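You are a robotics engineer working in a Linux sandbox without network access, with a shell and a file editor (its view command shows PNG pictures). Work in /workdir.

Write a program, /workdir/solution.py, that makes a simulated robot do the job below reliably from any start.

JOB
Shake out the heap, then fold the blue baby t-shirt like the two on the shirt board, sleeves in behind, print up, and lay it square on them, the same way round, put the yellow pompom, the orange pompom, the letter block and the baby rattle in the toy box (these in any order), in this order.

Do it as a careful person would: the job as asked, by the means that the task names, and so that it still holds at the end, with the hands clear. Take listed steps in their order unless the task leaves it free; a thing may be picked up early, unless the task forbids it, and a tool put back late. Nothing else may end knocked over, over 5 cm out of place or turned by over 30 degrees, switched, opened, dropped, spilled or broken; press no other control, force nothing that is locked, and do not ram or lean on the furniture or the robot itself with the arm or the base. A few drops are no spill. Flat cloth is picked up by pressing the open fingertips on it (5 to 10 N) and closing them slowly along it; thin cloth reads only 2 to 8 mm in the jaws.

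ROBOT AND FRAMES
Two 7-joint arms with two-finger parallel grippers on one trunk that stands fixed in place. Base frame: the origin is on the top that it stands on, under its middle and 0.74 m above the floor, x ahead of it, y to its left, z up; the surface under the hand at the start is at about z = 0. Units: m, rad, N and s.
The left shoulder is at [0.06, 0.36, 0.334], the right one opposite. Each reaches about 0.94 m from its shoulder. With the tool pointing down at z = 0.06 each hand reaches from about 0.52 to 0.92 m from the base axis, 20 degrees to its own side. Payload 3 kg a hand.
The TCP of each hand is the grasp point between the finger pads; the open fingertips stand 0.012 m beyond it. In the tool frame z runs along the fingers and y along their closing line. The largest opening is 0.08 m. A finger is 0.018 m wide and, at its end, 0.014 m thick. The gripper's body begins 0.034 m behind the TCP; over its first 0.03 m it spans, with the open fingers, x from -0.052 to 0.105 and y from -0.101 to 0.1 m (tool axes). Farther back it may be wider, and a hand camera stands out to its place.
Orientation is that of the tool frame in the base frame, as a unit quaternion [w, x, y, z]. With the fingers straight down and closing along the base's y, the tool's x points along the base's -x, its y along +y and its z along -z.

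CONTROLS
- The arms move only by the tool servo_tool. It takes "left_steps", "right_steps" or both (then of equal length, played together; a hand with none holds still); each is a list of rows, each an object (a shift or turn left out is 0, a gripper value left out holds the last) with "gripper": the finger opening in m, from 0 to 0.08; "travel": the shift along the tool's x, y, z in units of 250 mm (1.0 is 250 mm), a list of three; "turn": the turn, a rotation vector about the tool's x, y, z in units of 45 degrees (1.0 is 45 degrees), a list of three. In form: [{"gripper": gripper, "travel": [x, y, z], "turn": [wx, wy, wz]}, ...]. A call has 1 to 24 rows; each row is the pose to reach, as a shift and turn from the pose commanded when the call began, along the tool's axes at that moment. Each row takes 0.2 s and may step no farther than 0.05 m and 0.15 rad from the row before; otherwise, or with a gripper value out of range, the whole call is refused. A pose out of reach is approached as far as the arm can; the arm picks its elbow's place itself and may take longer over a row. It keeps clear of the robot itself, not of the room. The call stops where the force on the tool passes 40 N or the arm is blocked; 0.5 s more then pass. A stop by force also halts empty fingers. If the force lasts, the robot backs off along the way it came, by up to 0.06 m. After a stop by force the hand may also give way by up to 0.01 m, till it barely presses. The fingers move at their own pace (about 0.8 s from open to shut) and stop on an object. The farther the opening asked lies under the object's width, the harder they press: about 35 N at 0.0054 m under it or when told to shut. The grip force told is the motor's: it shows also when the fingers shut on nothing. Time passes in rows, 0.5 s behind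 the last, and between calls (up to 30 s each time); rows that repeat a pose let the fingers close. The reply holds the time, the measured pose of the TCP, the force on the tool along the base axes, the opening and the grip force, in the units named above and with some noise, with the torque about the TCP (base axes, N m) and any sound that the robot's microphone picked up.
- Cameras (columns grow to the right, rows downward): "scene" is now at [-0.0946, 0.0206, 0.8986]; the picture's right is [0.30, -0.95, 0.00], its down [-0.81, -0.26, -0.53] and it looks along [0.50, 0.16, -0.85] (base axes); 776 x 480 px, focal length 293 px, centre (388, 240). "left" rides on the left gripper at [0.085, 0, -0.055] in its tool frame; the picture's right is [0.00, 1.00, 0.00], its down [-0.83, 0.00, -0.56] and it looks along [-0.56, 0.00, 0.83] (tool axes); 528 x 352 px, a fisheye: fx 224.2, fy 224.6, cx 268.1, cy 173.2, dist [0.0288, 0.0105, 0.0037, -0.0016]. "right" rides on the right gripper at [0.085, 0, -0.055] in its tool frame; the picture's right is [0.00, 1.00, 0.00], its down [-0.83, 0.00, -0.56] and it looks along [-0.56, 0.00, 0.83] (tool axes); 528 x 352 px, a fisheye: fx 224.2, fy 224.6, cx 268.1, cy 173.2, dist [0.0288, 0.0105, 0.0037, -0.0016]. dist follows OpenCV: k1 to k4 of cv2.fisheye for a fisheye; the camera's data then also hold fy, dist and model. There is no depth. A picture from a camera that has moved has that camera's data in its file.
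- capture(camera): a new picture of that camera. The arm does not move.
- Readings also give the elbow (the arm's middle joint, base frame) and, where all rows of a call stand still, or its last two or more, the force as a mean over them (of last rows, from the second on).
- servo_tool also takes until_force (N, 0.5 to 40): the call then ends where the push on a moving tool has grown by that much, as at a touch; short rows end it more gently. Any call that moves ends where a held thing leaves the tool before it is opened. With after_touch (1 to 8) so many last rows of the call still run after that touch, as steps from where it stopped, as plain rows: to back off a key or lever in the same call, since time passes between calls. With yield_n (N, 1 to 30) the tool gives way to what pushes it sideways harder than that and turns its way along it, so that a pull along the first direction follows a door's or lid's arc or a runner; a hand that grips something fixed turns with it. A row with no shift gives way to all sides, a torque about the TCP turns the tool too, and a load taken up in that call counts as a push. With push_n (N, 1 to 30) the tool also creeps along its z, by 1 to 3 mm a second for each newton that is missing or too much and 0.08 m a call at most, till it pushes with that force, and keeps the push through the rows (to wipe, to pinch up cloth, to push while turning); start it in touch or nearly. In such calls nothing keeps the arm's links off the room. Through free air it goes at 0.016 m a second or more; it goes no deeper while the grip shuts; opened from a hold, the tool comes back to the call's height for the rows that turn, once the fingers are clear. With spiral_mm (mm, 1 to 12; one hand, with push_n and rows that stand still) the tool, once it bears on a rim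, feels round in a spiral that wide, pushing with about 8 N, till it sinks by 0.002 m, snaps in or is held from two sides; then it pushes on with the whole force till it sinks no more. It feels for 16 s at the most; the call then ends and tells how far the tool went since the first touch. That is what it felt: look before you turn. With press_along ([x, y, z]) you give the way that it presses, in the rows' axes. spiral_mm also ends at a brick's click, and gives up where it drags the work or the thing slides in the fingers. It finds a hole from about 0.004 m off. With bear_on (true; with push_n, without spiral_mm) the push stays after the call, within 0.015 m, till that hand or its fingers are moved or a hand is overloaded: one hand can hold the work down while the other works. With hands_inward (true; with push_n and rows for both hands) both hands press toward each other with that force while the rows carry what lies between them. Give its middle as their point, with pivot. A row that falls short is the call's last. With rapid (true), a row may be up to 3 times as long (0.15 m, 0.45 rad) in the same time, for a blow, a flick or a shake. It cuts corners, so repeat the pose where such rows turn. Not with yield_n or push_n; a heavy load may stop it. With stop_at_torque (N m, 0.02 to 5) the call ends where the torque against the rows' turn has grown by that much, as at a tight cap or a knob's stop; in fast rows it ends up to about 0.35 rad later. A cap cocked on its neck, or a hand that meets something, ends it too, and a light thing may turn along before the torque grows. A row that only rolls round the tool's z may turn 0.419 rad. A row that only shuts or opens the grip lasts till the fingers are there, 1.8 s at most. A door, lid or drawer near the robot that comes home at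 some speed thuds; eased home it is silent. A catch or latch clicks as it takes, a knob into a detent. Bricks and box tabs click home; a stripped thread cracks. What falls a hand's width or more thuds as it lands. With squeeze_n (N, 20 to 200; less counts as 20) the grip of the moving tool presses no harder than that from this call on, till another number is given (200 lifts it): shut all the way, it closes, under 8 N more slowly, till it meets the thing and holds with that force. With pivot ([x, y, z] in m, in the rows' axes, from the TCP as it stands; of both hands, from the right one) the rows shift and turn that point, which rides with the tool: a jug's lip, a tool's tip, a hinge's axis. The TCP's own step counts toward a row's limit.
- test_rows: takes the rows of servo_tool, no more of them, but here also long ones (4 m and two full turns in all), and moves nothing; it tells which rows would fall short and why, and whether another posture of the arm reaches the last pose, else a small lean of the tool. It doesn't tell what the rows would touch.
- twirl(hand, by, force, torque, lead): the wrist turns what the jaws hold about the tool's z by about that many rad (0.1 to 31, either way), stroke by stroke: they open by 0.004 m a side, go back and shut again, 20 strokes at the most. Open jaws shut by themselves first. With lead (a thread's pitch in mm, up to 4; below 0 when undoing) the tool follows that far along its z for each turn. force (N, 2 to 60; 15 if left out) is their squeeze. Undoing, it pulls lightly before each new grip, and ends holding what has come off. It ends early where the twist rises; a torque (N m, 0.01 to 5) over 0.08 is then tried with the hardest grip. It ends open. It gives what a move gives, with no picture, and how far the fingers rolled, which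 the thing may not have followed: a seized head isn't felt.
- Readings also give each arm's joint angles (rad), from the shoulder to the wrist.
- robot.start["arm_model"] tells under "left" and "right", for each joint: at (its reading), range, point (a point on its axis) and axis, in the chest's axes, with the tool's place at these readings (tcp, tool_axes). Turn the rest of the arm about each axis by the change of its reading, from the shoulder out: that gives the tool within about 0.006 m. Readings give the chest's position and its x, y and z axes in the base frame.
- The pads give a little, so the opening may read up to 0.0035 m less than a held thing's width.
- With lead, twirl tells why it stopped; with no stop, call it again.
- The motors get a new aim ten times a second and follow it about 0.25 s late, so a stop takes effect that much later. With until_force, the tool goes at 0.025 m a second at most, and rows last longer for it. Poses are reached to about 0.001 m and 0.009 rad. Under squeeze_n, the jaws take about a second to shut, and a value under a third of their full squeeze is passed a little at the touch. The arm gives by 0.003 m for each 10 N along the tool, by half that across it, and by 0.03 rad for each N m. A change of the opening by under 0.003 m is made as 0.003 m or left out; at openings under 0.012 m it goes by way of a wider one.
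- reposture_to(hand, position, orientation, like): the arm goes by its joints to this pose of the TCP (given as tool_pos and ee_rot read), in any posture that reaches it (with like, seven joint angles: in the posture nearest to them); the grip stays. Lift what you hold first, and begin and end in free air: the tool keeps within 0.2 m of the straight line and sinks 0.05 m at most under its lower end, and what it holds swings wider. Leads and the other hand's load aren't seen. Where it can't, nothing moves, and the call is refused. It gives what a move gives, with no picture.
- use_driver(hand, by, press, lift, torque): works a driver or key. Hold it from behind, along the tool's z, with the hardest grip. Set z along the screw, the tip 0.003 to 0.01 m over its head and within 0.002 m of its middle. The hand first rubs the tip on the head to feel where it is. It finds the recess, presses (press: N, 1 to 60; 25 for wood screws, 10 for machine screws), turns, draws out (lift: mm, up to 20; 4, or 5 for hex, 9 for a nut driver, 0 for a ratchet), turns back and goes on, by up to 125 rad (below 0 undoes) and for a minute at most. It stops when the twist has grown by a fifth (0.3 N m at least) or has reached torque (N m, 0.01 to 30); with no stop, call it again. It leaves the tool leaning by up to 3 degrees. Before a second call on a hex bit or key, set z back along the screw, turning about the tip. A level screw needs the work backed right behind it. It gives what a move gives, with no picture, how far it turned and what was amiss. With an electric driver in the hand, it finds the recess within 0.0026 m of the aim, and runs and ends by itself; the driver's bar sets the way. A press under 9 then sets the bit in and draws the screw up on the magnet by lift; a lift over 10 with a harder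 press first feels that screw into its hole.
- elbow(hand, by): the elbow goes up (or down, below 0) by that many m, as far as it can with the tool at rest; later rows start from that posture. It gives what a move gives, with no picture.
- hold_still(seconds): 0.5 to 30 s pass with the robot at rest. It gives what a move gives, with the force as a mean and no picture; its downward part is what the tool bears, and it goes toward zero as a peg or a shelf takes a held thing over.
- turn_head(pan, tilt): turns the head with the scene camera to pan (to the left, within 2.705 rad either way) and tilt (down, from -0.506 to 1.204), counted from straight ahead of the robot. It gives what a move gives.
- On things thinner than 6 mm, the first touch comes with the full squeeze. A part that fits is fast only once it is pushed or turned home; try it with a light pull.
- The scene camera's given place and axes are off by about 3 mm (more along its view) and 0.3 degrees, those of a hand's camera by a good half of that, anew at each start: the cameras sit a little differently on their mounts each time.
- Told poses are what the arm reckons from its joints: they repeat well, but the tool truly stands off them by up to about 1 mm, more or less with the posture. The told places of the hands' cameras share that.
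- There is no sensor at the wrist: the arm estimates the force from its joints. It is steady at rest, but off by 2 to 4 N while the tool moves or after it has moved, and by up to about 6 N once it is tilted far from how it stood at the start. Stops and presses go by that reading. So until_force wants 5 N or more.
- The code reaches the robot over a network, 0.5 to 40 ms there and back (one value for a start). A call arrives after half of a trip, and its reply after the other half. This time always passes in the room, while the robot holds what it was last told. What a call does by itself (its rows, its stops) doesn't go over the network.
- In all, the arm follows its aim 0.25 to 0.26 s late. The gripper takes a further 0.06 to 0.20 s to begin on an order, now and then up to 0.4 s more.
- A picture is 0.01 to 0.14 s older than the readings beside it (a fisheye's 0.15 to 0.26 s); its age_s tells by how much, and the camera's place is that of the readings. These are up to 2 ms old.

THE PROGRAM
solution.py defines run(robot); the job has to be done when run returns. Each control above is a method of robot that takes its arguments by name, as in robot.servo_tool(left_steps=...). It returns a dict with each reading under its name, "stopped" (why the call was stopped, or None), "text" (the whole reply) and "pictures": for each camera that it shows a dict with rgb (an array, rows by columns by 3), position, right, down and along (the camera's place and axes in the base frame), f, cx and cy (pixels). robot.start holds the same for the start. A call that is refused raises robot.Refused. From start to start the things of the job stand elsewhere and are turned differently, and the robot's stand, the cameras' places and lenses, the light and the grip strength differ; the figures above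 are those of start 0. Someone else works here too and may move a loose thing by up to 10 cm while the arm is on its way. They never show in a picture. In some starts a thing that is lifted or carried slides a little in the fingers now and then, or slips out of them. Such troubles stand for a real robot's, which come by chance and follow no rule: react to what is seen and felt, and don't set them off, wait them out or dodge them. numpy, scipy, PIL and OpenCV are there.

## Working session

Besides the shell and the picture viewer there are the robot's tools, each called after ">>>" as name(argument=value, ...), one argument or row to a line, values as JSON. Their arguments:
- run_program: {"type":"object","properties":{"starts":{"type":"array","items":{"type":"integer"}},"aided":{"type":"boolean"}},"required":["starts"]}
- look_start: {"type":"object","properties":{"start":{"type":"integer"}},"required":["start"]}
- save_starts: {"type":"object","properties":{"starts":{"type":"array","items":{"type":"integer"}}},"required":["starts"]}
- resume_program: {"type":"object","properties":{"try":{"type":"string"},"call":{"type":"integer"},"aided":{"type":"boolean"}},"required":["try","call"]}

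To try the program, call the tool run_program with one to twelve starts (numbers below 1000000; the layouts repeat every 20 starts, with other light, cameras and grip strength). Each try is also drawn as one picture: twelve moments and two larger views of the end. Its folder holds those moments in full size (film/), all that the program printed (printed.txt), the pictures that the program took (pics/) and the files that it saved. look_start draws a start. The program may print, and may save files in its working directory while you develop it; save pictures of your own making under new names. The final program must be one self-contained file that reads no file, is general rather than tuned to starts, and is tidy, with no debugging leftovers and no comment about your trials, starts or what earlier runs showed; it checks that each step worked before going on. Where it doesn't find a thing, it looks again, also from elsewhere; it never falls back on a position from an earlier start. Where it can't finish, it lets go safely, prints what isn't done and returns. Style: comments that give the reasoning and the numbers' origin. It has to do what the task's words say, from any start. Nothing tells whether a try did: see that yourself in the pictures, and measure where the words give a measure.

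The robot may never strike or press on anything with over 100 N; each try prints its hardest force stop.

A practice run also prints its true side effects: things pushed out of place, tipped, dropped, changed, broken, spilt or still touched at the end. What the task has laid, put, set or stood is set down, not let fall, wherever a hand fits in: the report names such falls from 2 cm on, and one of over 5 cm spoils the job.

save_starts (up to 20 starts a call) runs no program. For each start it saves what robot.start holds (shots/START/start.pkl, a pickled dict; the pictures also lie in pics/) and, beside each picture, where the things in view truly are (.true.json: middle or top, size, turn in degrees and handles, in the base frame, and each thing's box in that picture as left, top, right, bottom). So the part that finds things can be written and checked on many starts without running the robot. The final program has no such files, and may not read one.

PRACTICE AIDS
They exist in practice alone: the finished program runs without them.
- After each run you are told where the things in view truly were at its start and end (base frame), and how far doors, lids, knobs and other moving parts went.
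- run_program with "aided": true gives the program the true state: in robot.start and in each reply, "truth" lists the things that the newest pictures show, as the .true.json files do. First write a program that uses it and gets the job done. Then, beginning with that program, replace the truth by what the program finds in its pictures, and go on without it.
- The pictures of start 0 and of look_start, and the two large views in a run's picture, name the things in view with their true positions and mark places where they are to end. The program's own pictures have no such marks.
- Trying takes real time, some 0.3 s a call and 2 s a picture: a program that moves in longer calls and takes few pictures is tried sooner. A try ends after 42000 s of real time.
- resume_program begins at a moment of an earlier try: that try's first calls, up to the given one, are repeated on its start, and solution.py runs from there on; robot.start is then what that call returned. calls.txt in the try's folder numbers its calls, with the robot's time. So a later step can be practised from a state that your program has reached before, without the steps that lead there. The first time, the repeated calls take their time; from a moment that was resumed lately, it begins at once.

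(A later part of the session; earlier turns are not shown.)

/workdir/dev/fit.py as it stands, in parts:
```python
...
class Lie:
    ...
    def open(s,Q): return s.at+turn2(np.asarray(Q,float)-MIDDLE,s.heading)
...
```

```bash
cd /workdir && cat src/70*.py; cat dev/x_common.py; cat mock.py; cat t_plan.py | head -60; cat dev/t_land.py dev/t_push.py
```

```text
# ---------------------------------------------------------------- the toys

# Where each toy goes in the box (its axes) and the bearing along which the jaws close there. The
# fingers then have room beside every toy in turn; the pompoms, which roll, come last.
SLOTS = {RATTLE: ((0, -0.042), np.pi / 2), BLOCK: ((-0.008, 0.058), 0),
         YELLOW: ((0.04, 0.018), np.pi / 2), ORANGE: ((-0.04, 0.018), np.pi / 2)}
BOX_INSIDE = BOX_SIZE - 0.006
CARRY_HEIGHT = 0.105    # a held toy hangs up to 0.03 under the TCP and has to clear the rim
RELEASE = 0.013         # the jaws open this much wider than a toy's unsqueezed width to let it go
LEANS = (0, -0.15, 0.15, -0.3, 0.3, -0.45, 0.45)    # about the closing line, so both fingertips stay level


def ease(pose):
    """How easy a pose is for the right arm, on the scale of a gap in m.

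    Its wrist, 0.25 up the tool, is best 0.22 or more from the left shoulder and within 0.76 of its own.
    """
    wrist = pose.at + 0.25 * pose.lean
    excess = max(0.22 - length(wrist - SHOULDER['left']), 0) + max(length(wrist - SHOULDER['right']) - 0.76, 0)
    return -0.1 * excess - 0.008 * length(pose.lean) - 0.001 * abs(wrist_turn('right', pose))


def footprint(toy, flare):
    """Points round a held toy and the fingers, with y along the closing line; fingers thicken upward."""
    fingers = edge_points(rectangle(0.018, toy.width + RELEASE + 2 * flare), 0.009)[0]
    if toy in (YELLOW, ORANGE):
        return np.vstack([fingers, toy.sides[0] / 2 * unit(np.arange(12) * np.pi / 6)])
    return np.vstack([fingers, edge_points(rectangle(*toy.sides), 0.009)[0]])


def gap_to_toys(points, toys):
    gaps = [length(points - place.at) - toy.sides[0] / 2 if toy in (YELLOW, ORANGE) else gap_to(place, toy.sides, points)
            for toy, place in toys.items()]
    return np.min([np.ones(points.shape[:-1]), *gaps], 0).min(-1)


class Toys:
    """The right hand carries the toys, since they lie too near the left arm's foot. The left one watches."""

    def __init__(self, rig, desk):
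        self.rig, self.desk, self.box = rig, desk, desk.box
        self.places, self.set_down = {}, {}

    def in_box(self, place):
        return gap_to(self.box, BOX_INSIDE, place.at) < 0

    def ground(self, place):
        if self.in_box(place):
            return BOX_FLOOR
        return TOY_BOARD_TOP if gap_to(self.desk.toy_board, (0.35, 0.2), place.at) < 0 else 0.0

    def overview(self, shift):
        """Find the box and the toys from the right hand; the other cameras fill in what it misses."""
        self.rig.move({'right': Pose(self.box.at + (-0.09, -0.15) + shift, 0.34, np.pi / 2),
                       'left': Pose(self.box.at + (-0.03, 0.33), 0.4, -np.pi / 2, lean=(0, 0.25))}, rest=1)
        box, self.places = None, {}
        for camera in ('right', 'left', 'scene'):
            pictures = [self.rig.picture(camera)]
            box = box or find_box(pictures)
            self.places = {**find_toys(pictures, box or self.box), **self.places}
            if box and len(self.places) == len(SLOTS):
                break
        if box is None:
            raise Setback('the toy box was not found')
        self.box = box
        # A toy that was felt to land in the box and shows nowhere else lies hidden behind a wall.
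        for toy, own in self.set_down.items():
            self.places.setdefault(toy, Place(box.world(own.at), box.heading + own.heading))

    def room(self, others):
        toys = [(place, toy.sides, self.ground(place) + 2 * toy.half_height) for toy, place in others.items()]
        return functools.partial(room_among, [*self.desk.fixed, (self.box, BOX_SIZE, BOX_RIM), *toys])

    def best(self, options, height):
        """Of (merit, pose) pairs, the best pose that the arm can come down to from that height."""
        options = [(merit + ease(pose), pose) for merit, pose in options if abs(wrist_turn('right', pose)) < WRIST_RANGE]
        for _, pose in sorted(options, key=lambda option: -option[0])[:20]:
            if self.rig.reaches({'right': [pose.raised(height), pose]}):
                return pose
        raise Setback('a toy or its place in the box is out of reach')

    def grasp_pose(self, toy):
        """A pose with room for the hand and for the fingers, which open to 0.011 a side of the toy."""
        place, opening, count = self.places[toy], toy.width + 0.022, {RATTLE: 2, BLOCK: 4}.get(toy, 16)
        others = {other: at for other, at in self.places.items() if other is not toy}
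        # The TCP stays high enough for the gripper's body to pass over the box's rim.
        z = self.ground(place) + max(toy.half_height, 0.021) + (0.006 if toy is BLOCK else 0)
        options = []
        for facing, lean in itertools.product(place.heading + 2 * np.pi * np.arange(count) / count, LEANS):
            pose = Pose(place.at, z, facing, opening, lean * unit(facing))
            fingers = Place(pose.at, facing).world(edge_points(rectangle(0.018, opening + 0.04))[0])
            walls = np.abs(gap_to(self.box, BOX_SIZE, fingers)).min()
            if hand_room(self.room(others), pose) > 0.004:
                options.append((min(gap_to_toys(fingers, others), walls, 0.012), pose))
        return self.best(options, 0.14)

    def pick(self, toy):
        """Grasp a toy where the hand's own camera has just seen it; gives the pose of the grasp."""
        for _ in range(3):
            pose = self.grasp_pose(toy)
            self.rig.move({'right': pose.raised(0.14)}, rest=1)
            seen = find_toys([self.rig.picture('right')], self.box).get(toy)
            if seen is None:
                raise Setback(f'the {toy.name} is no longer where it was seen')
            self.places[toy] = seen
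            askew = wrap(seen.heading - pose.facing, np.pi if toy is RATTLE else np.pi / 2) * (toy in (RATTLE, BLOCK))
            if length(seen.at - pose.at) < 0.015 and abs(askew) < 0.3:
                break
        pose = pose.but(at=seen.at, facing=pose.facing + askew, lean=turned(pose.lean, askew))
        self.rig.move({'right': pose.raised(0.075)})
        self.rig.feel_down({'right': pose})
        if self.rig.pose('right').z > pose.z + 0.005:
            raise Setback(f'the hand stopped short of the {toy.name}')
        self.rig.grip({'right': 0})
        # A pompom squeezes to half its width; a block that reads too wide is held by its corners.
        if not self.holds(toy) or self.rig.opening('right') > toy.width + 0.007:
            raise Setback(f'the jaws did not get the {toy.name}')
        return pose.but(grip=0)

    def holds(self, toy):
        return self.rig.opening('right') > 0.25 * toy.width

    def slot(self, toy, grasp):
        """Where to set the toy down: near its slot, but clear of the walls and of what is in the box."""
        own, closing = SLOTS[toy]
        others = {other: at for other, at in self.places.items() if other is not toy}
        spots = self.box.world(np.stack(np.meshgrid(*[np.arange(-0.064, 0.065, 0.004)] * 2), -1).reshape(-1, 2))
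        z, options = grasp.z - self.ground(self.places[toy]) + BOX_FLOOR, []
        # A pompom may be set down at any lean; the others keep near the lean that they were taken at.
        taken = float(grasp.lean @ unit(grasp.facing))
        for quarter in range(4):
            facing = self.box.heading + closing + (quarter + 1) * np.pi / 2
            low, high = (spots[:, None] + turned(footprint(toy, flare), facing) for flare in (0.018, 0.026))
            gap = np.minimum(gap_to_toys(low, others), -gap_to(self.box, BOX_INSIDE, high).max(1))
            merit = np.minimum(gap, 0.007) - 0.05 * length(spots - self.box.world(own)) - 0.003 * (quarter % 2)
            for lean in LEANS if toy in (YELLOW, ORANGE) else taken + np.array([0, -0.12, 0.12]):
                pose = Pose((0, 0), z, facing, 0, lean * unit(facing))
                merits = np.where(hand_room(self.room(others), pose, spots) > 0.002, merit, -1)
                if merits.max() > -0.02:
                    options.append((merits.max(), pose.but(at=spots[merits.argmax()])))
        return self.best(options, CARRY_HEIGHT)

    def lower(self, pose):
        """Lower a held toy till it touches; gives how far over the pose that was."""
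        self.rig.feel_down({'right': pose.raised(pose.z - 0.004)})
        return self.rig.pose('right').z - pose.z

    def let_go(self, opening):
        self.rig.grip({'right': opening})
        self.rig.move({'right': self.rig.pose('right').raised(0.14)})

    def watch(self):
        """The cardboard round the box as the left hand sees it."""
        view = TopView([self.rig.picture('left')], BOX_RIM)
        return (view.cardboard() & view.seen & (gap_to(self.box, BOX_SIZE, GRID) < 0.1)).astype(np.uint8)

    def carry(self, toy):
        self.set_down.pop(toy, None)
        before = cv2.dilate(self.watch(), square(5))
        grasp = self.pick(toy)
        try:
            self.rig.move({'right': grasp.raised(CARRY_HEIGHT)})
            pose = self.slot(toy, grasp)
            self.rig.move({'right': pose.raised(CARRY_HEIGHT)})
            # The hand hides much of the box now, but a box shifted by 0.02 shows more new cardboard than a toy has.
            if (self.watch() > before).sum() * CELL ** 2 > 0.003:
                raise Setback('the toy box has been moved')
            # A toy that has slid in the fingers touches early, but by less than another toy's height.
            if self.lower(pose) > 0.02 or not self.holds(toy):
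                raise Setback(f'the {toy.name} did not get down into the box')
        except Setback:
            if self.holds(toy):
                self.rig.move({'right': [self.rig.pose('right').raised(CARRY_HEIGHT), grasp.raised(CARRY_HEIGHT)]})
                self.lower(grasp)
            raise
        self.set_down[toy] = Place(self.box.own(pose.at), pose.facing - self.box.heading)
        self.let_go(toy.width + RELEASE)

    def put_away(self):
        tries, missing = dict.fromkeys(SLOTS, 0), list(SLOTS)
        shifts = itertools.cycle([(0.06, -0.05), (-0.06, -0.03), (0, 0.04)])
        shift = (0, 0)
        self.rig.park()
        for _ in range(4 * len(SLOTS)):
            try:
                self.overview(shift)
                missing = [toy for toy in SLOTS if toy not in self.places or not self.in_box(self.places[toy])]
                if not missing:
                    return
                shown = [toy for toy in missing if toy in self.places]
                if not shown:
                    raise Setback('a toy was not found')
                toy = min(shown, key=lambda toy: tries[toy] // 2)
                tries[toy] += 1
                self.carry(toy)
                shift = (0, 0)
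            except Setback as setback:
                report(setback)
                self.let_go(0.065)
                self.rig.park()
                shift = next(shifts)
        raise GiveUp('not in the toy box: ' + ', '.join(toy.name for toy in missing))
import traceback
def setup(robot):
    g=Rig(robot); d=Desk(Place((0.478,0.206),0.0),Place((0.345,-0.424),-0.461),0.085); S=Shirt(g,d); return g,d,S,Stacker(S)
def one_hand_cross(S,place,blob,collar_over,T=0.168,rise=0.07,hand='right'):
    global HIGH_RISE
    HIGH_RISE=rise
    hem,collar=span(place,blob)[:,0]; low,high=span(place,blob,0.1,0.3)[:,1]; note('strip',hem,collar,low,high)
    if collar_over: out,at,cr=place.heading,collar-0.04,collar-T-0.005
    else: out,at,cr=place.heading+np.pi,hem+BITE,collar-T-0.018
    at=place.world((at,(low+high)/2)); crease=place.world([(cr,0),(cr,1)])
    for f,lean in itertools.product((facing_for(hand,at,out),facing_for(hand,at,out)+np.pi),(0,-0.2,0.2,-0.4)):
        poses={hand:Pose(at,PINCH_HEIGHT,f,lean=lean*unit(f))}
        if abs(wrist_turn(hand,poses[hand]))<WRIST_RANGE and S.can({hand:descent(poses[hand],out)+arcs(poses,crease,4)[hand]}): break
    else: raise Setback('no cross')
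    poses,corrected=S.pinch(blob,poses,out,bite=0.028 if collar_over else BITE,slide=0)
    A=arcs(poses,corrected(crease),3)[hand]
    S.carry({hand:A[:4]},step=0.03); S.rig.picture(hand); S.carry({hand:A[4:]},step=0.03); S.rig.picture(hand)
    S.release([hand],-unit(out))
    return place.world(((hem+0.075) if collar_over else collar-0.085,0))
def look(K,middle,heading):
    K.rig.aim_for({'right':overhead('right',middle,K.desk.ground(middle)+0.27)},rest=1)
    blob=K.shirt.seen_by(['right'],K.desk.ground(middle)+0.012)
    place=BUNDLE.settle(Place(blob.centre,heading),blob); low,high=span(place,blob)
    place=Place(place.world((low+high)/2),place.heading)
    note('bundle',place.at,np.degrees(place.heading).round(1),'sides',high-low,'fill',round(blob.area/np.prod(high-low),2))
    return place,high-low,blob
def hang_over(K,place,sides,blob,flip,bite=0.035,tilt=0.1,drag=0.01):
    S,g,aim=K.shirt,K.rig,K.desk.pile
    out,way=place.heading,unit(aim.heading); grip=(sides[0]/2-0.012-bite,0); drop=grip[0]+sides[0]/2
    fold,end=aim.world((-sides[0]/2+0.01-drag,0)),aim.world(grip); outward=unit(bearing(fold-SHOULDER['right']))
    touch,low=PILE_TOP+FINGERTIP+drop+0.005,PILE_TOP+FINGERTIP+0.015
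    def paths(pose,lean):
        f=pose.facing+aim.heading-out+np.pi*flip
        over=Pose(fold+0.03*lean*outward,touch+0.03,f,0,lean*outward)
        lifting=[pose.but(z=pose.z+0.03,at=pose.at-0.01*unit(out)),pose.but(at=pose.at-0.7*drop*unit(out),z=over.z,lean=(0,0)),over]
        laying=[over.but(z=touch),over.but(at=over.at+0.55*(end-over.at),z=low+0.6*(touch-low),lean=0.6*lean*outward),Pose(end,low,f,0,0.2*lean*outward)]
        return lifting,laying
    at=place.world(grip)
    for lean,side in itertools.product((0,0.15,0.3,0.4,0.5,0.6,0.7),(0,1)):
        pose=Pose(at,PINCH_HEIGHT+0.004,facing_for('right',at,out)+np.pi*side,lean=tilt*unit(out))
        li,la=paths(pose,lean)
        if all(abs(wrist_turn('right',p))<WRIST_RANGE for p in (pose,*la)) and g.reaches({'right':descent(pose,out)+li+la}): break
    else: raise Setback('no way')
    note('lean',lean,'room',hand_room(K.desk.room,astride(pose,out,bite+0.018)))
    pose=S.pinch(blob,{'right':pose},out,bite=bite,slide=0)[0]['right']
    li,la=paths(pose,lean)
    g.picture('right')
    S.carry({'right':li[:2]},step=0.03,rest=2); g.picture('right'); g.picture('left')
    S.carry({'right':li[2:]},step=0.03,rest=3); g.picture('right')
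    S.carry({'right':la},step=0.02); g.picture('right')
    S.release(['right'],way,lambda p,z:np.ones(p.shape[:-1]))
    place,sides,blob=look(K,aim.at,aim.heading)
    note('on pile',aim.own(place.at),np.degrees(wrap(place.heading-aim.heading)).round(1))
def strip(S):
    place=Place((0.375,-0.316),np.radians(71)); blob=S.look_closely(place); return place,blob
def watch(g): g.aim_for({'left':Pose((0.42,0.16),0.16,-np.pi/2,0.08,(0,0.55))})
def finish_tow(robot,profile,straight=0.0):
    g,d,S,K=setup(robot); S.holding={'right'}
    class B: place=Place((0.394,-0.272),np.radians(248.1)); sides=np.array([0.173,0.144])
    poses=[r for r in K.routes(B,d.pile) if r[2:]==(0.12,0.06)][0][1]
    k=int(np.argmin([length(p.at-g.pose('right').at) for p in poses])); poses=poses[k+1:]
    pts=np.array([p.at for p in poses]); to_go=np.r_[np.cumsum(length(np.diff(pts[::-1],axis=0)))[::-1],0]
    for p,t in zip(poses,to_go):
        p.z=float(np.interp(t,*zip(*profile))); own=d.pile.own(p.at)
        if t<0.2: p.at=d.pile.world(own*(1,1-straight))
    note([(d.pile.own(p.at).round(3).tolist(),round(p.z,3)) for p in poses])
    cuts=[0]+[int(np.argmax(to_go<t)) for t in (0.17,0.1,0.05)]+[len(poses)]
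    for a,b in zip(cuts,cuts[1:]):
        if b>a: S.carry({'right':poses[a:b]},step=0.025); g.picture('right')
    S.release(['right'],-unit(d.pile.heading),lambda p,z:np.ones(p.shape[:-1]))
    place,sides,blob=look(K,d.pile.at,d.pile.heading)
    note('on pile',d.pile.own(place.at),np.degrees(wrap(place.heading-d.pile.heading)).round(1))
# dry run of the program against a kinematic stand-in, to catch coding errors
import os,glob,sys,pickle,json,traceback; os.chdir('/tmp')
for f in sorted(glob.glob('/workdir/src/[1-8]*.py')): exec(open(f).read())
sys.path.insert(0,'/workdir'); import common as C
np.set_printoptions(precision=3,suppress=True,linewidth=200)
note=print; LANE=0
src=open('/workdir/t_plan.py').read(); exec(src[src.index('PT='):src.index('if __name__')])
class Mock:
    class Refused(Exception): pass
    def __init__(s,st=0):
        s.start=pickle.load(open(f'/workdir/shots/{st}/start.pkl','rb')); s.st={k:v for k,v in s.start.items() if k!='pictures'}
        s.poly=None; s.z=0.004; s.rows=0; s.calls=0
        s.P={h:(np.array(s.st[h+'_tool_pos']),STRAIGHT_DOWN.copy()) for h in HANDS}
    def rep(s,**k):
        for h in HANDS:
            s.st[h+'_tool_pos']=s.P[h][0].tolist(); x,y,z,w=Rotation.from_matrix(s.P[h][1]).as_quat(); s.st[h+'_ee_rot']=[w,x,y,z]
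        s.calls+=1
        return {**s.st,'stopped':None,'text':'every row is in reach',**k}
    def turn_head(s,**k): return s.rep()
    def reposture_to(s,hand,position,orientation,like):
        w,x,y,z=orientation; s.P[hand]=(np.array(position),Rotation.from_quat([x,y,z,w]).as_matrix()); return s.rep()
    def hold_still(s,**k): return s.rep()
    def test_rows(s,**k): return {'text':'every row is in reach'}
    def servo_tool(s,left_steps=None,right_steps=None,rapid=False,**k):
        for h,rows in zip(HANDS,(left_steps,right_steps)):
            if not rows: continue
            assert len(rows)<=24
            p,R=s.P[h]; lp,lR=p,R
            for r in rows:
                q=p+R@np.array(r.get('travel',[0,0,0]))*0.25; Q=R@Rotation.from_rotvec(np.array(r.get('turn',[0,0,0]))*np.pi/4).as_matrix()
                m=3 if rapid else 1
                if length(q-lp)>0.05*m or Rotation.from_matrix(lR.T@Q).magnitude()>0.15*m: raise s.Refused(f'row too long {length(q-lp)}')
                lp,lR=q,Q
                if 'gripper' in r: assert 0<=r['gripper']<=0.08; s.st[h+'_gripper_width']=max(r['gripper'],0.004)
            lp=lp.copy(); lp[2]=max(lp[2],0.012); s.P[h]=(lp,lR)
        s.rows+=len(left_steps or right_steps)+2.5
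        return s.rep()
    def capture(s,camera):
        p=dict(s.start['pictures'][camera])
        if camera!='scene':
            t,R=s.P[camera]; p.update(position=t+R@[0.085,0,-0.055],right=R@[0,1,0],down=R@[-0.83,0,-0.56],along=R@[-0.56,0,0.83])
        im=np.full(p['rgb'].shape,150,np.uint8)
        for poly,col in s.poly:
            q=edge_points(poly,0.004)[0]; u,v=project(p,np.c_[q,np.full(len(q),s.z)])
            cv2.fillPoly(im,[np.round(np.c_[u-0.5,v-0.5]*16).astype(np.int32)],col,shift=4)
        p['rgb']=im; return s.rep(pictures={camera:p})
BLUE=(60,100,130)
def attempt(name,f):
    r0=M.rows
    try: r=f(); print('OK',name,round((M.rows-r0)*0.2,1),'s'); return r
    except (Setback,GiveUp) as e: print('setback',name,e)
    except Exception: print('ERROR',name); traceback.print_exc()
if __name__=='__main__':
    M=Mock(0); g=Rig(M); d=desk(0); S=Shirt(g,d)
    P=Place((0.55,-0.3),np.radians(130)); M.poly=[(P.world(SHIRT.polygon),BLUE)]
    blob=attempt('look',S.look); place=SHIRT.find(blob)[0]
    attempt('loosen',lambda:S.loosen(blob)); attempt('stretch',lambda:S.stretch_out(blob,0))
    for h in HOLDS: print(attempt('lay',lambda:S.lay_out(place,blob,h)))
    P=Place((0.55,-0.06),np.radians(230)); M.poly=[(P.world(SHIRT.polygon),BLUE)]
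    attempt('open',S.open_out)
    attempt('sides',lambda:S.fold_sides(P)); attempt('putdown',S.put_down)
    M.poly=[(P.world(rectangle(0.34,0.16)+(0.17,0)),BLUE)]
    place,blob=P,S.look_closely(P); mid=attempt('across',lambda:S.fold_across(place,blob))
    K=Stacker(S); B=Place(mid,P.heading+np.pi); YEL=(230,200,50)
    M.poly=[(B.world(BUNDLE.polygon),BLUE),(B.world(rectangle(0.05,0.05)-(0.03,0)),YEL)]; M.z=0.012
    b=attempt('measure',lambda:K.look_at(mid))
    attempt('tow',lambda:K.tow(b,d.pile)); attempt('slide',lambda:K.slide(b,d.pile))
import os,glob,sys,time,json; os.chdir('/tmp')
for f in sorted(glob.glob('/workdir/src/[1-7]*.py')): exec(open(f).read())
sys.path.insert(0,'/workdir'); import common as C
note=print
PT={0:(0.449,-0.544,3),2:(0.387,-0.342,5),3:(0.483,-0.539,11),5:(0.427,-0.523,-4),7:(0.488,-0.461,37),8:(0.452,-0.326,31),9:(0.444,-0.567,31),10:(0.378,-0.373,-26),11:(0.419,-0.535,29),12:(0.428,-0.46,13),14:(0.396,-0.519,-15),17:(0.444,-0.431,-13),18:(0.349,-0.473,-37),1:(0.467,-0.449,-9),4:(0.475,-0.41,1),6:(0.43,-0.55,12),13:(0.44,-0.40,-24),15:(0.43,-0.45,-22),16:(0.335,-0.425,-25),19:(0.435,-0.5,35)}
def desk(s):
    T=json.load(open(f'/workdir/shots/{s}/pics/000_scene.true.json'))['things']
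    tb=[t for t in T if t['name']=='toy box' and 'centre' in t][0]
    return Desk(Place(tb['centre'][:2],np.radians(tb['yaw']+90)),Place(PT[s][:2],np.radians(PT[s][2])),[t for t in T if t['name']=='sewing tub'][0]['centre'][1]-0.139)
if __name__=='__main__':
  fmt=lambda c,p:f'{np.sqrt(c)*1000:2.0f} {p.world((0.17,0))[0]:.2f},{p.world((0.17,0))[1]:5.2f} {np.degrees(p.heading):3.0f}'
  for s in map(int,sys.argv[1:]):
    d=desk(s); P=Planner(d); out=f'{s:2d} lane {d.lane:.2f}'; t=time.time()
    far=min(d.wall-0.11,0.65); poses={'left':Pose((far-0.41,d.lane+0.12),0.36,-np.pi/2),'right':Pose((far-0.03,d.lane+0.12),0.36,0)}
    hold=Hold((0.235,0.19),(0.235,-0.19)); c,p,_,_=P.landings(hold,hold.grips,poses,(0,1))[0]; out+=' stretch '+fmt(c,p)
    for flip in (0,1):
        o=[(c+l[0],l[1],crossing(l[2])) for c,poses,grips in P.takings(p,HEM) for l in P.landings(HEM,grips,poses,[flip])[:1]]
        c,q,x=min(o,key=lambda o:o[0]); out+=f' | {fmt(c,q)} x{np.degrees(x):4.0f} fold {np.sqrt(P.folding(q))*1000:2.0f} re {np.sqrt(min(t[0] for t in P.takings(q,HEM)))*1000:2.0f}'
    print(out,round(time.time()-t,1),flush=True)
exec(open('/workdir/t_plan.py').read().split("if __name__")[0])
fmt=lambda c,p:f'{np.sqrt(c)*1000:3.0f} {p.world((0.17,0))[0]:.2f},{p.world((0.17,0))[1]:5.2f} {np.degrees(p.heading):3.0f}'
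for s in map(int,sys.argv[1:]):
    d=desk(s); d.place_pile(Board(None,d).aside()); P=Planner(d); t=time.time(); out=f'{s:2d} by {d.box.at[1]:.2f} w {d.wall:.2f}'
    poses={'left':Pose((0.3,d.lane+0.22),0.36,0.9-np.pi/2),'right':Pose((0.6,d.lane-0.02),0.36,0.9)}
    c,p,e,w=P.landings(DIAGONAL,DIAGONAL.grips,poses)[0]; out+=' str '+fmt(c-ROUND_COST,p)+f' way {np.degrees(bearing(w)):4.0f}'
    for hold in (SHOULDERS,HEM):
        p0=Place((0.28,d.lane-0.05),0); c,ranked,grips=P.takings(p0,hold)[0]
        for up in (False,True):
            c,q,e,w=P.landings(hold,grips,ranked[0],up)[0]
            out+=f' |{"SH"[hold is HEM]}{int(up)} '+fmt(c,q)+' f'+','.join(f'{np.sqrt(P.fold(*f)[0])*1000:.0f}' for f in folds(q))
    print(out,round(time.time()-t,1),flush=True)
exec(open('/workdir/t_plan.py').read().split("if __name__")[0])
np.set_printoptions(precision=2,suppress=True)
rng=np.random.default_rng(0)
for s in map(int,sys.argv[1:]):
  for H in (0,np.pi):
    d=desk(s); home=d.pile; B=Board(None,d); out=f'{s:2d}'; t=time.time()
    by=d.box.at[1]-0.34; heap=(Place((0.45,d.box.at[1]-0.22),0),(0.2,0.2),0.05); bundle=(Place((0.42,by),0),(0.18,0.17),0.05)
    for goal,slack,bl in ((B.aside(),0.035,[heap]),(Place((0.41,min(by-0.225,-0.36)),H),0.025,[bundle]),(home,0.016,[])):
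        n=0; L=0; room=room_table(d.blocks+bl); worst=0
        far=lambda:length(coordinates(d.pile)-coordinates(goal))
        while far()>slack*max(1,n/5) and n<10:
            p=B.pushes_toward(room,goal)[0]; worst=max(worst,B.effort(room,d.pile,p[None],1)[0]-1e-4-2e-4*p[2])
            q=pushed(d.pile,p,1); d.pile=Place(q.at+rng.normal(0,0.005,2),q.heading+rng.normal(0,0.04)); n+=1; L+=p[2]
        out+=f' | {n} {L:.2f} miss {far():.3f} lack {np.sqrt(abs(worst)):.3f}'
    print(out,round(time.time()-t,1),flush=True)
import resource; print(resource.getrusage(0).ru_maxrss/1e3,'MB')
```

```bash
cd /workdir && python3 - <<'E'
import json,glob,numpy as np
for s in range(20):
    fs=glob.glob(f'shots/{s}/pics/*scene*.true.json')
    if not fs: print(s,'none'); continue
    T=json.load(open(fs[0]))
    if s==0: print(type(T), T if isinstance(T,dict) else T[:2])
    things=T['things'] if isinstance(T,dict) else T
    out=[]
    for t in things:
        n=t['name']
        if any(k in n for k in('shirt board','toy box','blue')):
            out.append((n[:9],{k:np.round(v,3).tolist() for k,v in t.items() if k in('middle','top','turn','turn_deg')}))
    print(s,out)
E
```

```text
<class 'dict'> {'time_s': 0.0, 'things': [{'name': 'blue baby t-shirt', 'centre': [0.462, -0.074, 0.03], 'corners': [[0.435, -0.007, 0.016], [0.416, -0.163, 0.01], [0.518, -0.149, 0.002], [0.502, 0.002, 0.028]], 'top_z': 0.097, 'own_corners': [[0.477, -0.103, 0.001], [0.414, -0.128, 0.002], [0.385, -0.109, 0.001], [0.524, -0.022, 0.001]], 'lies_open': 0.22, 'neck': [0.426, -0.087, 0.034], 'box': [440, 231, 490, 278]}, {'name': 'pompom', 'centre': [0.229, 0.216, 0.028], 'size': [0.045, 0.045, 0.043], 'yaw': 178.0, 'tilt': 0, 'foot_top_z': [0.006, 0.049], 'box': [353, 279, 368, 294]}, {'name': 'toy box',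 'top': [0.472, 0.168, 0.01], 'size': [0.174, 0.144], 'yaw': -92.0}, {'name': 'pompom', 'centre': [0.245, 0.13, 0.028], 'size': [0.045, 0.045, 0.043], 'yaw': -92.0, 'tilt': 0, 'foot_top_z': [0.006, 0.049], 'box': [381, 282, 395, 297]}, {'name': 'letter block', 'centre': [0.339, 0.235, 0.024], 'size': [0.036, 0.036, 0.036], 'yaw': -84.0, 'tilt': 0, 'foot_top_z': [0.006, 0.042], 'box': [360, 249, 373, 264]}, {'name': 'baby rattle', 'centre': [0.335, 0.131, 0.021], 'size': [0.094, 0.03, 0.03], 'yaw': -98.0, 'tilt': 0, 'foot_top_z': [0.006, 0.036], 'box': [382, 257, 410, 276]}, {'name': 'light switch rocker', 'centre': [0.786, 0.4, 0.453], 'handles': [[0.786, 0.4, 0.433]], 'moves': 'turns', 'axis': [0.0, -1.0, 0.0], 'pivot': [0.787, 0.4, 0.453], 'now': 7.0, 'shut_open': [-7.0, 7.0], 'box': [350, 37, 366, 59]}, {'name': 'toy box', 'centre': [0.472, 0.168, 0.031], 'size': [0.18, 0.15, 0.05], 'yaw': -92.0, 'tilt': 0, 'foot_top_z': [0.006, 0.056], 'box': [366, 203, 428, 257]}, {'name': 'toy board', 'centre': [0.382, 0.171, 0.003], 'size': [0.2, 0.35, 0.006], 'yaw': -92.0, 'tilt': 0, 'foot_top_z': [0.0, 0.006], 'box': [342, 222, 430, 309]}, {'name': 'sewing tub', 'centre': [0.678, 0.201, 0.035], 'size': [0.27, 0.2, 0.07], 'yaw': -90.0, 'tilt': 0, 'foot_top_z': [0.0, 0.07], 'box': [364, 155, 444, 216]}]}
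0 [('blue baby', {}), ('toy box', {'top': [0.472, 0.168, 0.01]}), ('toy box', {})]
1 [('blue baby', {}), ('toy box', {'top': [0.474, 0.176, 0.01]}), ('toy box', {})]
2 [('blue baby', {}), ('toy box', {'top': [0.429, 0.255, 0.01]}), ('toy box', {})]
3 [('blue baby', {}), ('toy box', {'top': [0.467, 0.184, 0.01]}), ('toy box', {})]
4 [('blue baby', {}), ('toy box', {'top': [0.469, 0.186, 0.01]}), ('toy box', {})]
5 [('blue baby', {}), ('toy box', {'top': [0.416, 0.146, 0.01]}), ('toy box', {})]
6 [('blue baby', {}), ('toy box', {'top': [0.479, 0.155, 0.01]}), ('toy box', {})]
7 [('blue baby', {}), ('toy box', {'top': [0.465, 0.165, 0.01]}), ('toy box', {})]
8 [('blue baby', {}), ('toy box', {'top': [0.471, 0.235, 0.01]}), ('toy box', {})]
9 [('blue baby', {}), ('toy box', {'top': [0.479, 0.155, 0.01]}), ('toy box', {})]
10 [('blue baby', {}), ('toy box', {'top': [0.479, 0.255, 0.01]}), ('toy box', {})]
11 [('blue baby', {}), ('toy box', {'top': [0.473, 0.12, 0.01]}), ('toy box', {})]
12 [('blue baby', {}), ('toy box', {'top': [0.478, 0.271, 0.01]}), ('toy box', {})]
13 [('blue baby', {}), ('toy box', {'top': [0.465, 0.247, 0.01]}), ('toy box', {})]
14 [('blue baby', {}), ('toy box', {'top': [0.467, 0.199, 0.01]}), ('toy box', {})]
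15 [('blue baby', {}), ('toy box', {'top': [0.464, 0.23, 0.01]}), ('toy box', {})]
16 [('blue baby', {}), ('toy box', {'top': [0.479, 0.205, 0.01]}), ('toy box', {})]
17 [('blue baby', {}), ('toy box', {'top': [0.468, 0.163, 0.01]}), ('toy box', {})]
18 [('blue baby', {}), ('toy box', {'top': [0.479, 0.155, 0.01]}), ('toy box', {})]
19 [('blue baby', {}), ('toy box', {'top': [0.476, 0.191, 0.01]}), ('toy box', {})]
```

```bash
cd /workdir && ls runs | tail -30; ls runs/032_start16 | head; nproc; cat lg.py; cat mont.py; cat tv.py
```

```text
025_start16
026_start16
027_start0
027_start18
027_start2
027_start3
027_start7
027_start8
028_start16
029_start16
030_start16
031_start0
031_start18
031_start2
031_start3
031_start7
031_start8
032_start16
033_start11
033_start16
033_start18
033_start2
033_start7
033_start8
034_start11
034_start16
034_start18
034_start2
034_start7
034_start9
calls.txt
film
film.png
log.txt
pics
printed.txt
solution.py
2
import sys,re
for r in sys.argv[1:]:
    print('==',r); n=''
    for l in open(f'runs/{r}/log.txt'):
        m=re.match(r'\s+#(\d+)',l)
        if m: n=m[1]
        if not l.startswith('   ') or 'SHORT' in l: print(f'#{n}',l.rstrip()[:260])
# mont.py run [last N pictures] [columns] [width]
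import cv2,glob,sys,numpy as np
r=sys.argv[1]; fs=sorted(glob.glob(f'runs/{r}/pics/*.png')); a=sys.argv[2]
fs=[f for f in fs if int(f.split('/')[-1][:3]) in map(int,a.split(','))] if ',' in a else fs[-int(a):]
C=int(sys.argv[3]) if len(sys.argv)>3 else 4; W=int(sys.argv[4]) if len(sys.argv)>4 else 400
ims=[]
for f in fs:
    im=cv2.resize(cv2.imread(f),(W,W*2//3),interpolation=cv2.INTER_AREA); cv2.putText(im,f.split('/')[-1][:-4],(5,18),0,0.6,(0,255,255),2); ims.append(im)
ims+=[ims[0]*0]*(-len(ims)%C)
cv2.imwrite('pics/a.png',np.vstack([np.hstack(ims[i:i+C]) for i in range(0,len(ims),C)]))
# top views of pictures: tv.py run:n[:z] ... -> pics/a.png (crop round the blue shirt)
import sys,glob,json,os
for f in sorted(glob.glob('/workdir/src/[1-2]*.py')): exec(open(f).read())
from PIL import Image
tiles=[]; HALF=float(os.environ.get('H',0.14)); N=int(os.environ.get('N',420))
for a in sys.argv[1:]:
    r,n,*z=a.split(':'); z=float(z[0]) if z else 0.012
    f=glob.glob(f'/workdir/runs/{r}/pics/{int(n):03d}_*.png')[0]
    p=json.load(open(f[:-4]+'.json')); p['rgb']=np.array(Image.open(f).convert('RGB'))
    b=TopView([p],z).shirt(); c=b.centre
    g=c+HALF-2*HALF/N*np.stack(np.meshgrid(np.arange(N),np.arange(N),indexing='ij'),-1)
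    u,v=project(p,np.dstack([g,np.full((N,N),z)]))
    im=cv2.remap(p['rgb'],np.float32(u-.5),np.float32(v-.5),cv2.INTER_CUBIC)
    im=np.clip(im*1.25,0,255).astype(np.uint8)
    cv2.putText(im,a[2:],(3,14),0,0.45,(255,255,0),1); cv2.line(im,(5,N-6),(5+int(0.05*N/2/HALF),N-6),(255,0,0),2); tiles.append(im)
cols=int(os.environ.get('C',4))
while len(tiles)%cols and len(tiles)>cols: tiles.append(0*tiles[0])
Image.fromarray(np.vstack([np.hstack(tiles[i:i+cols]) for i in range(0,len(tiles),cols)])).save('/workdir/pics/a.png')
```

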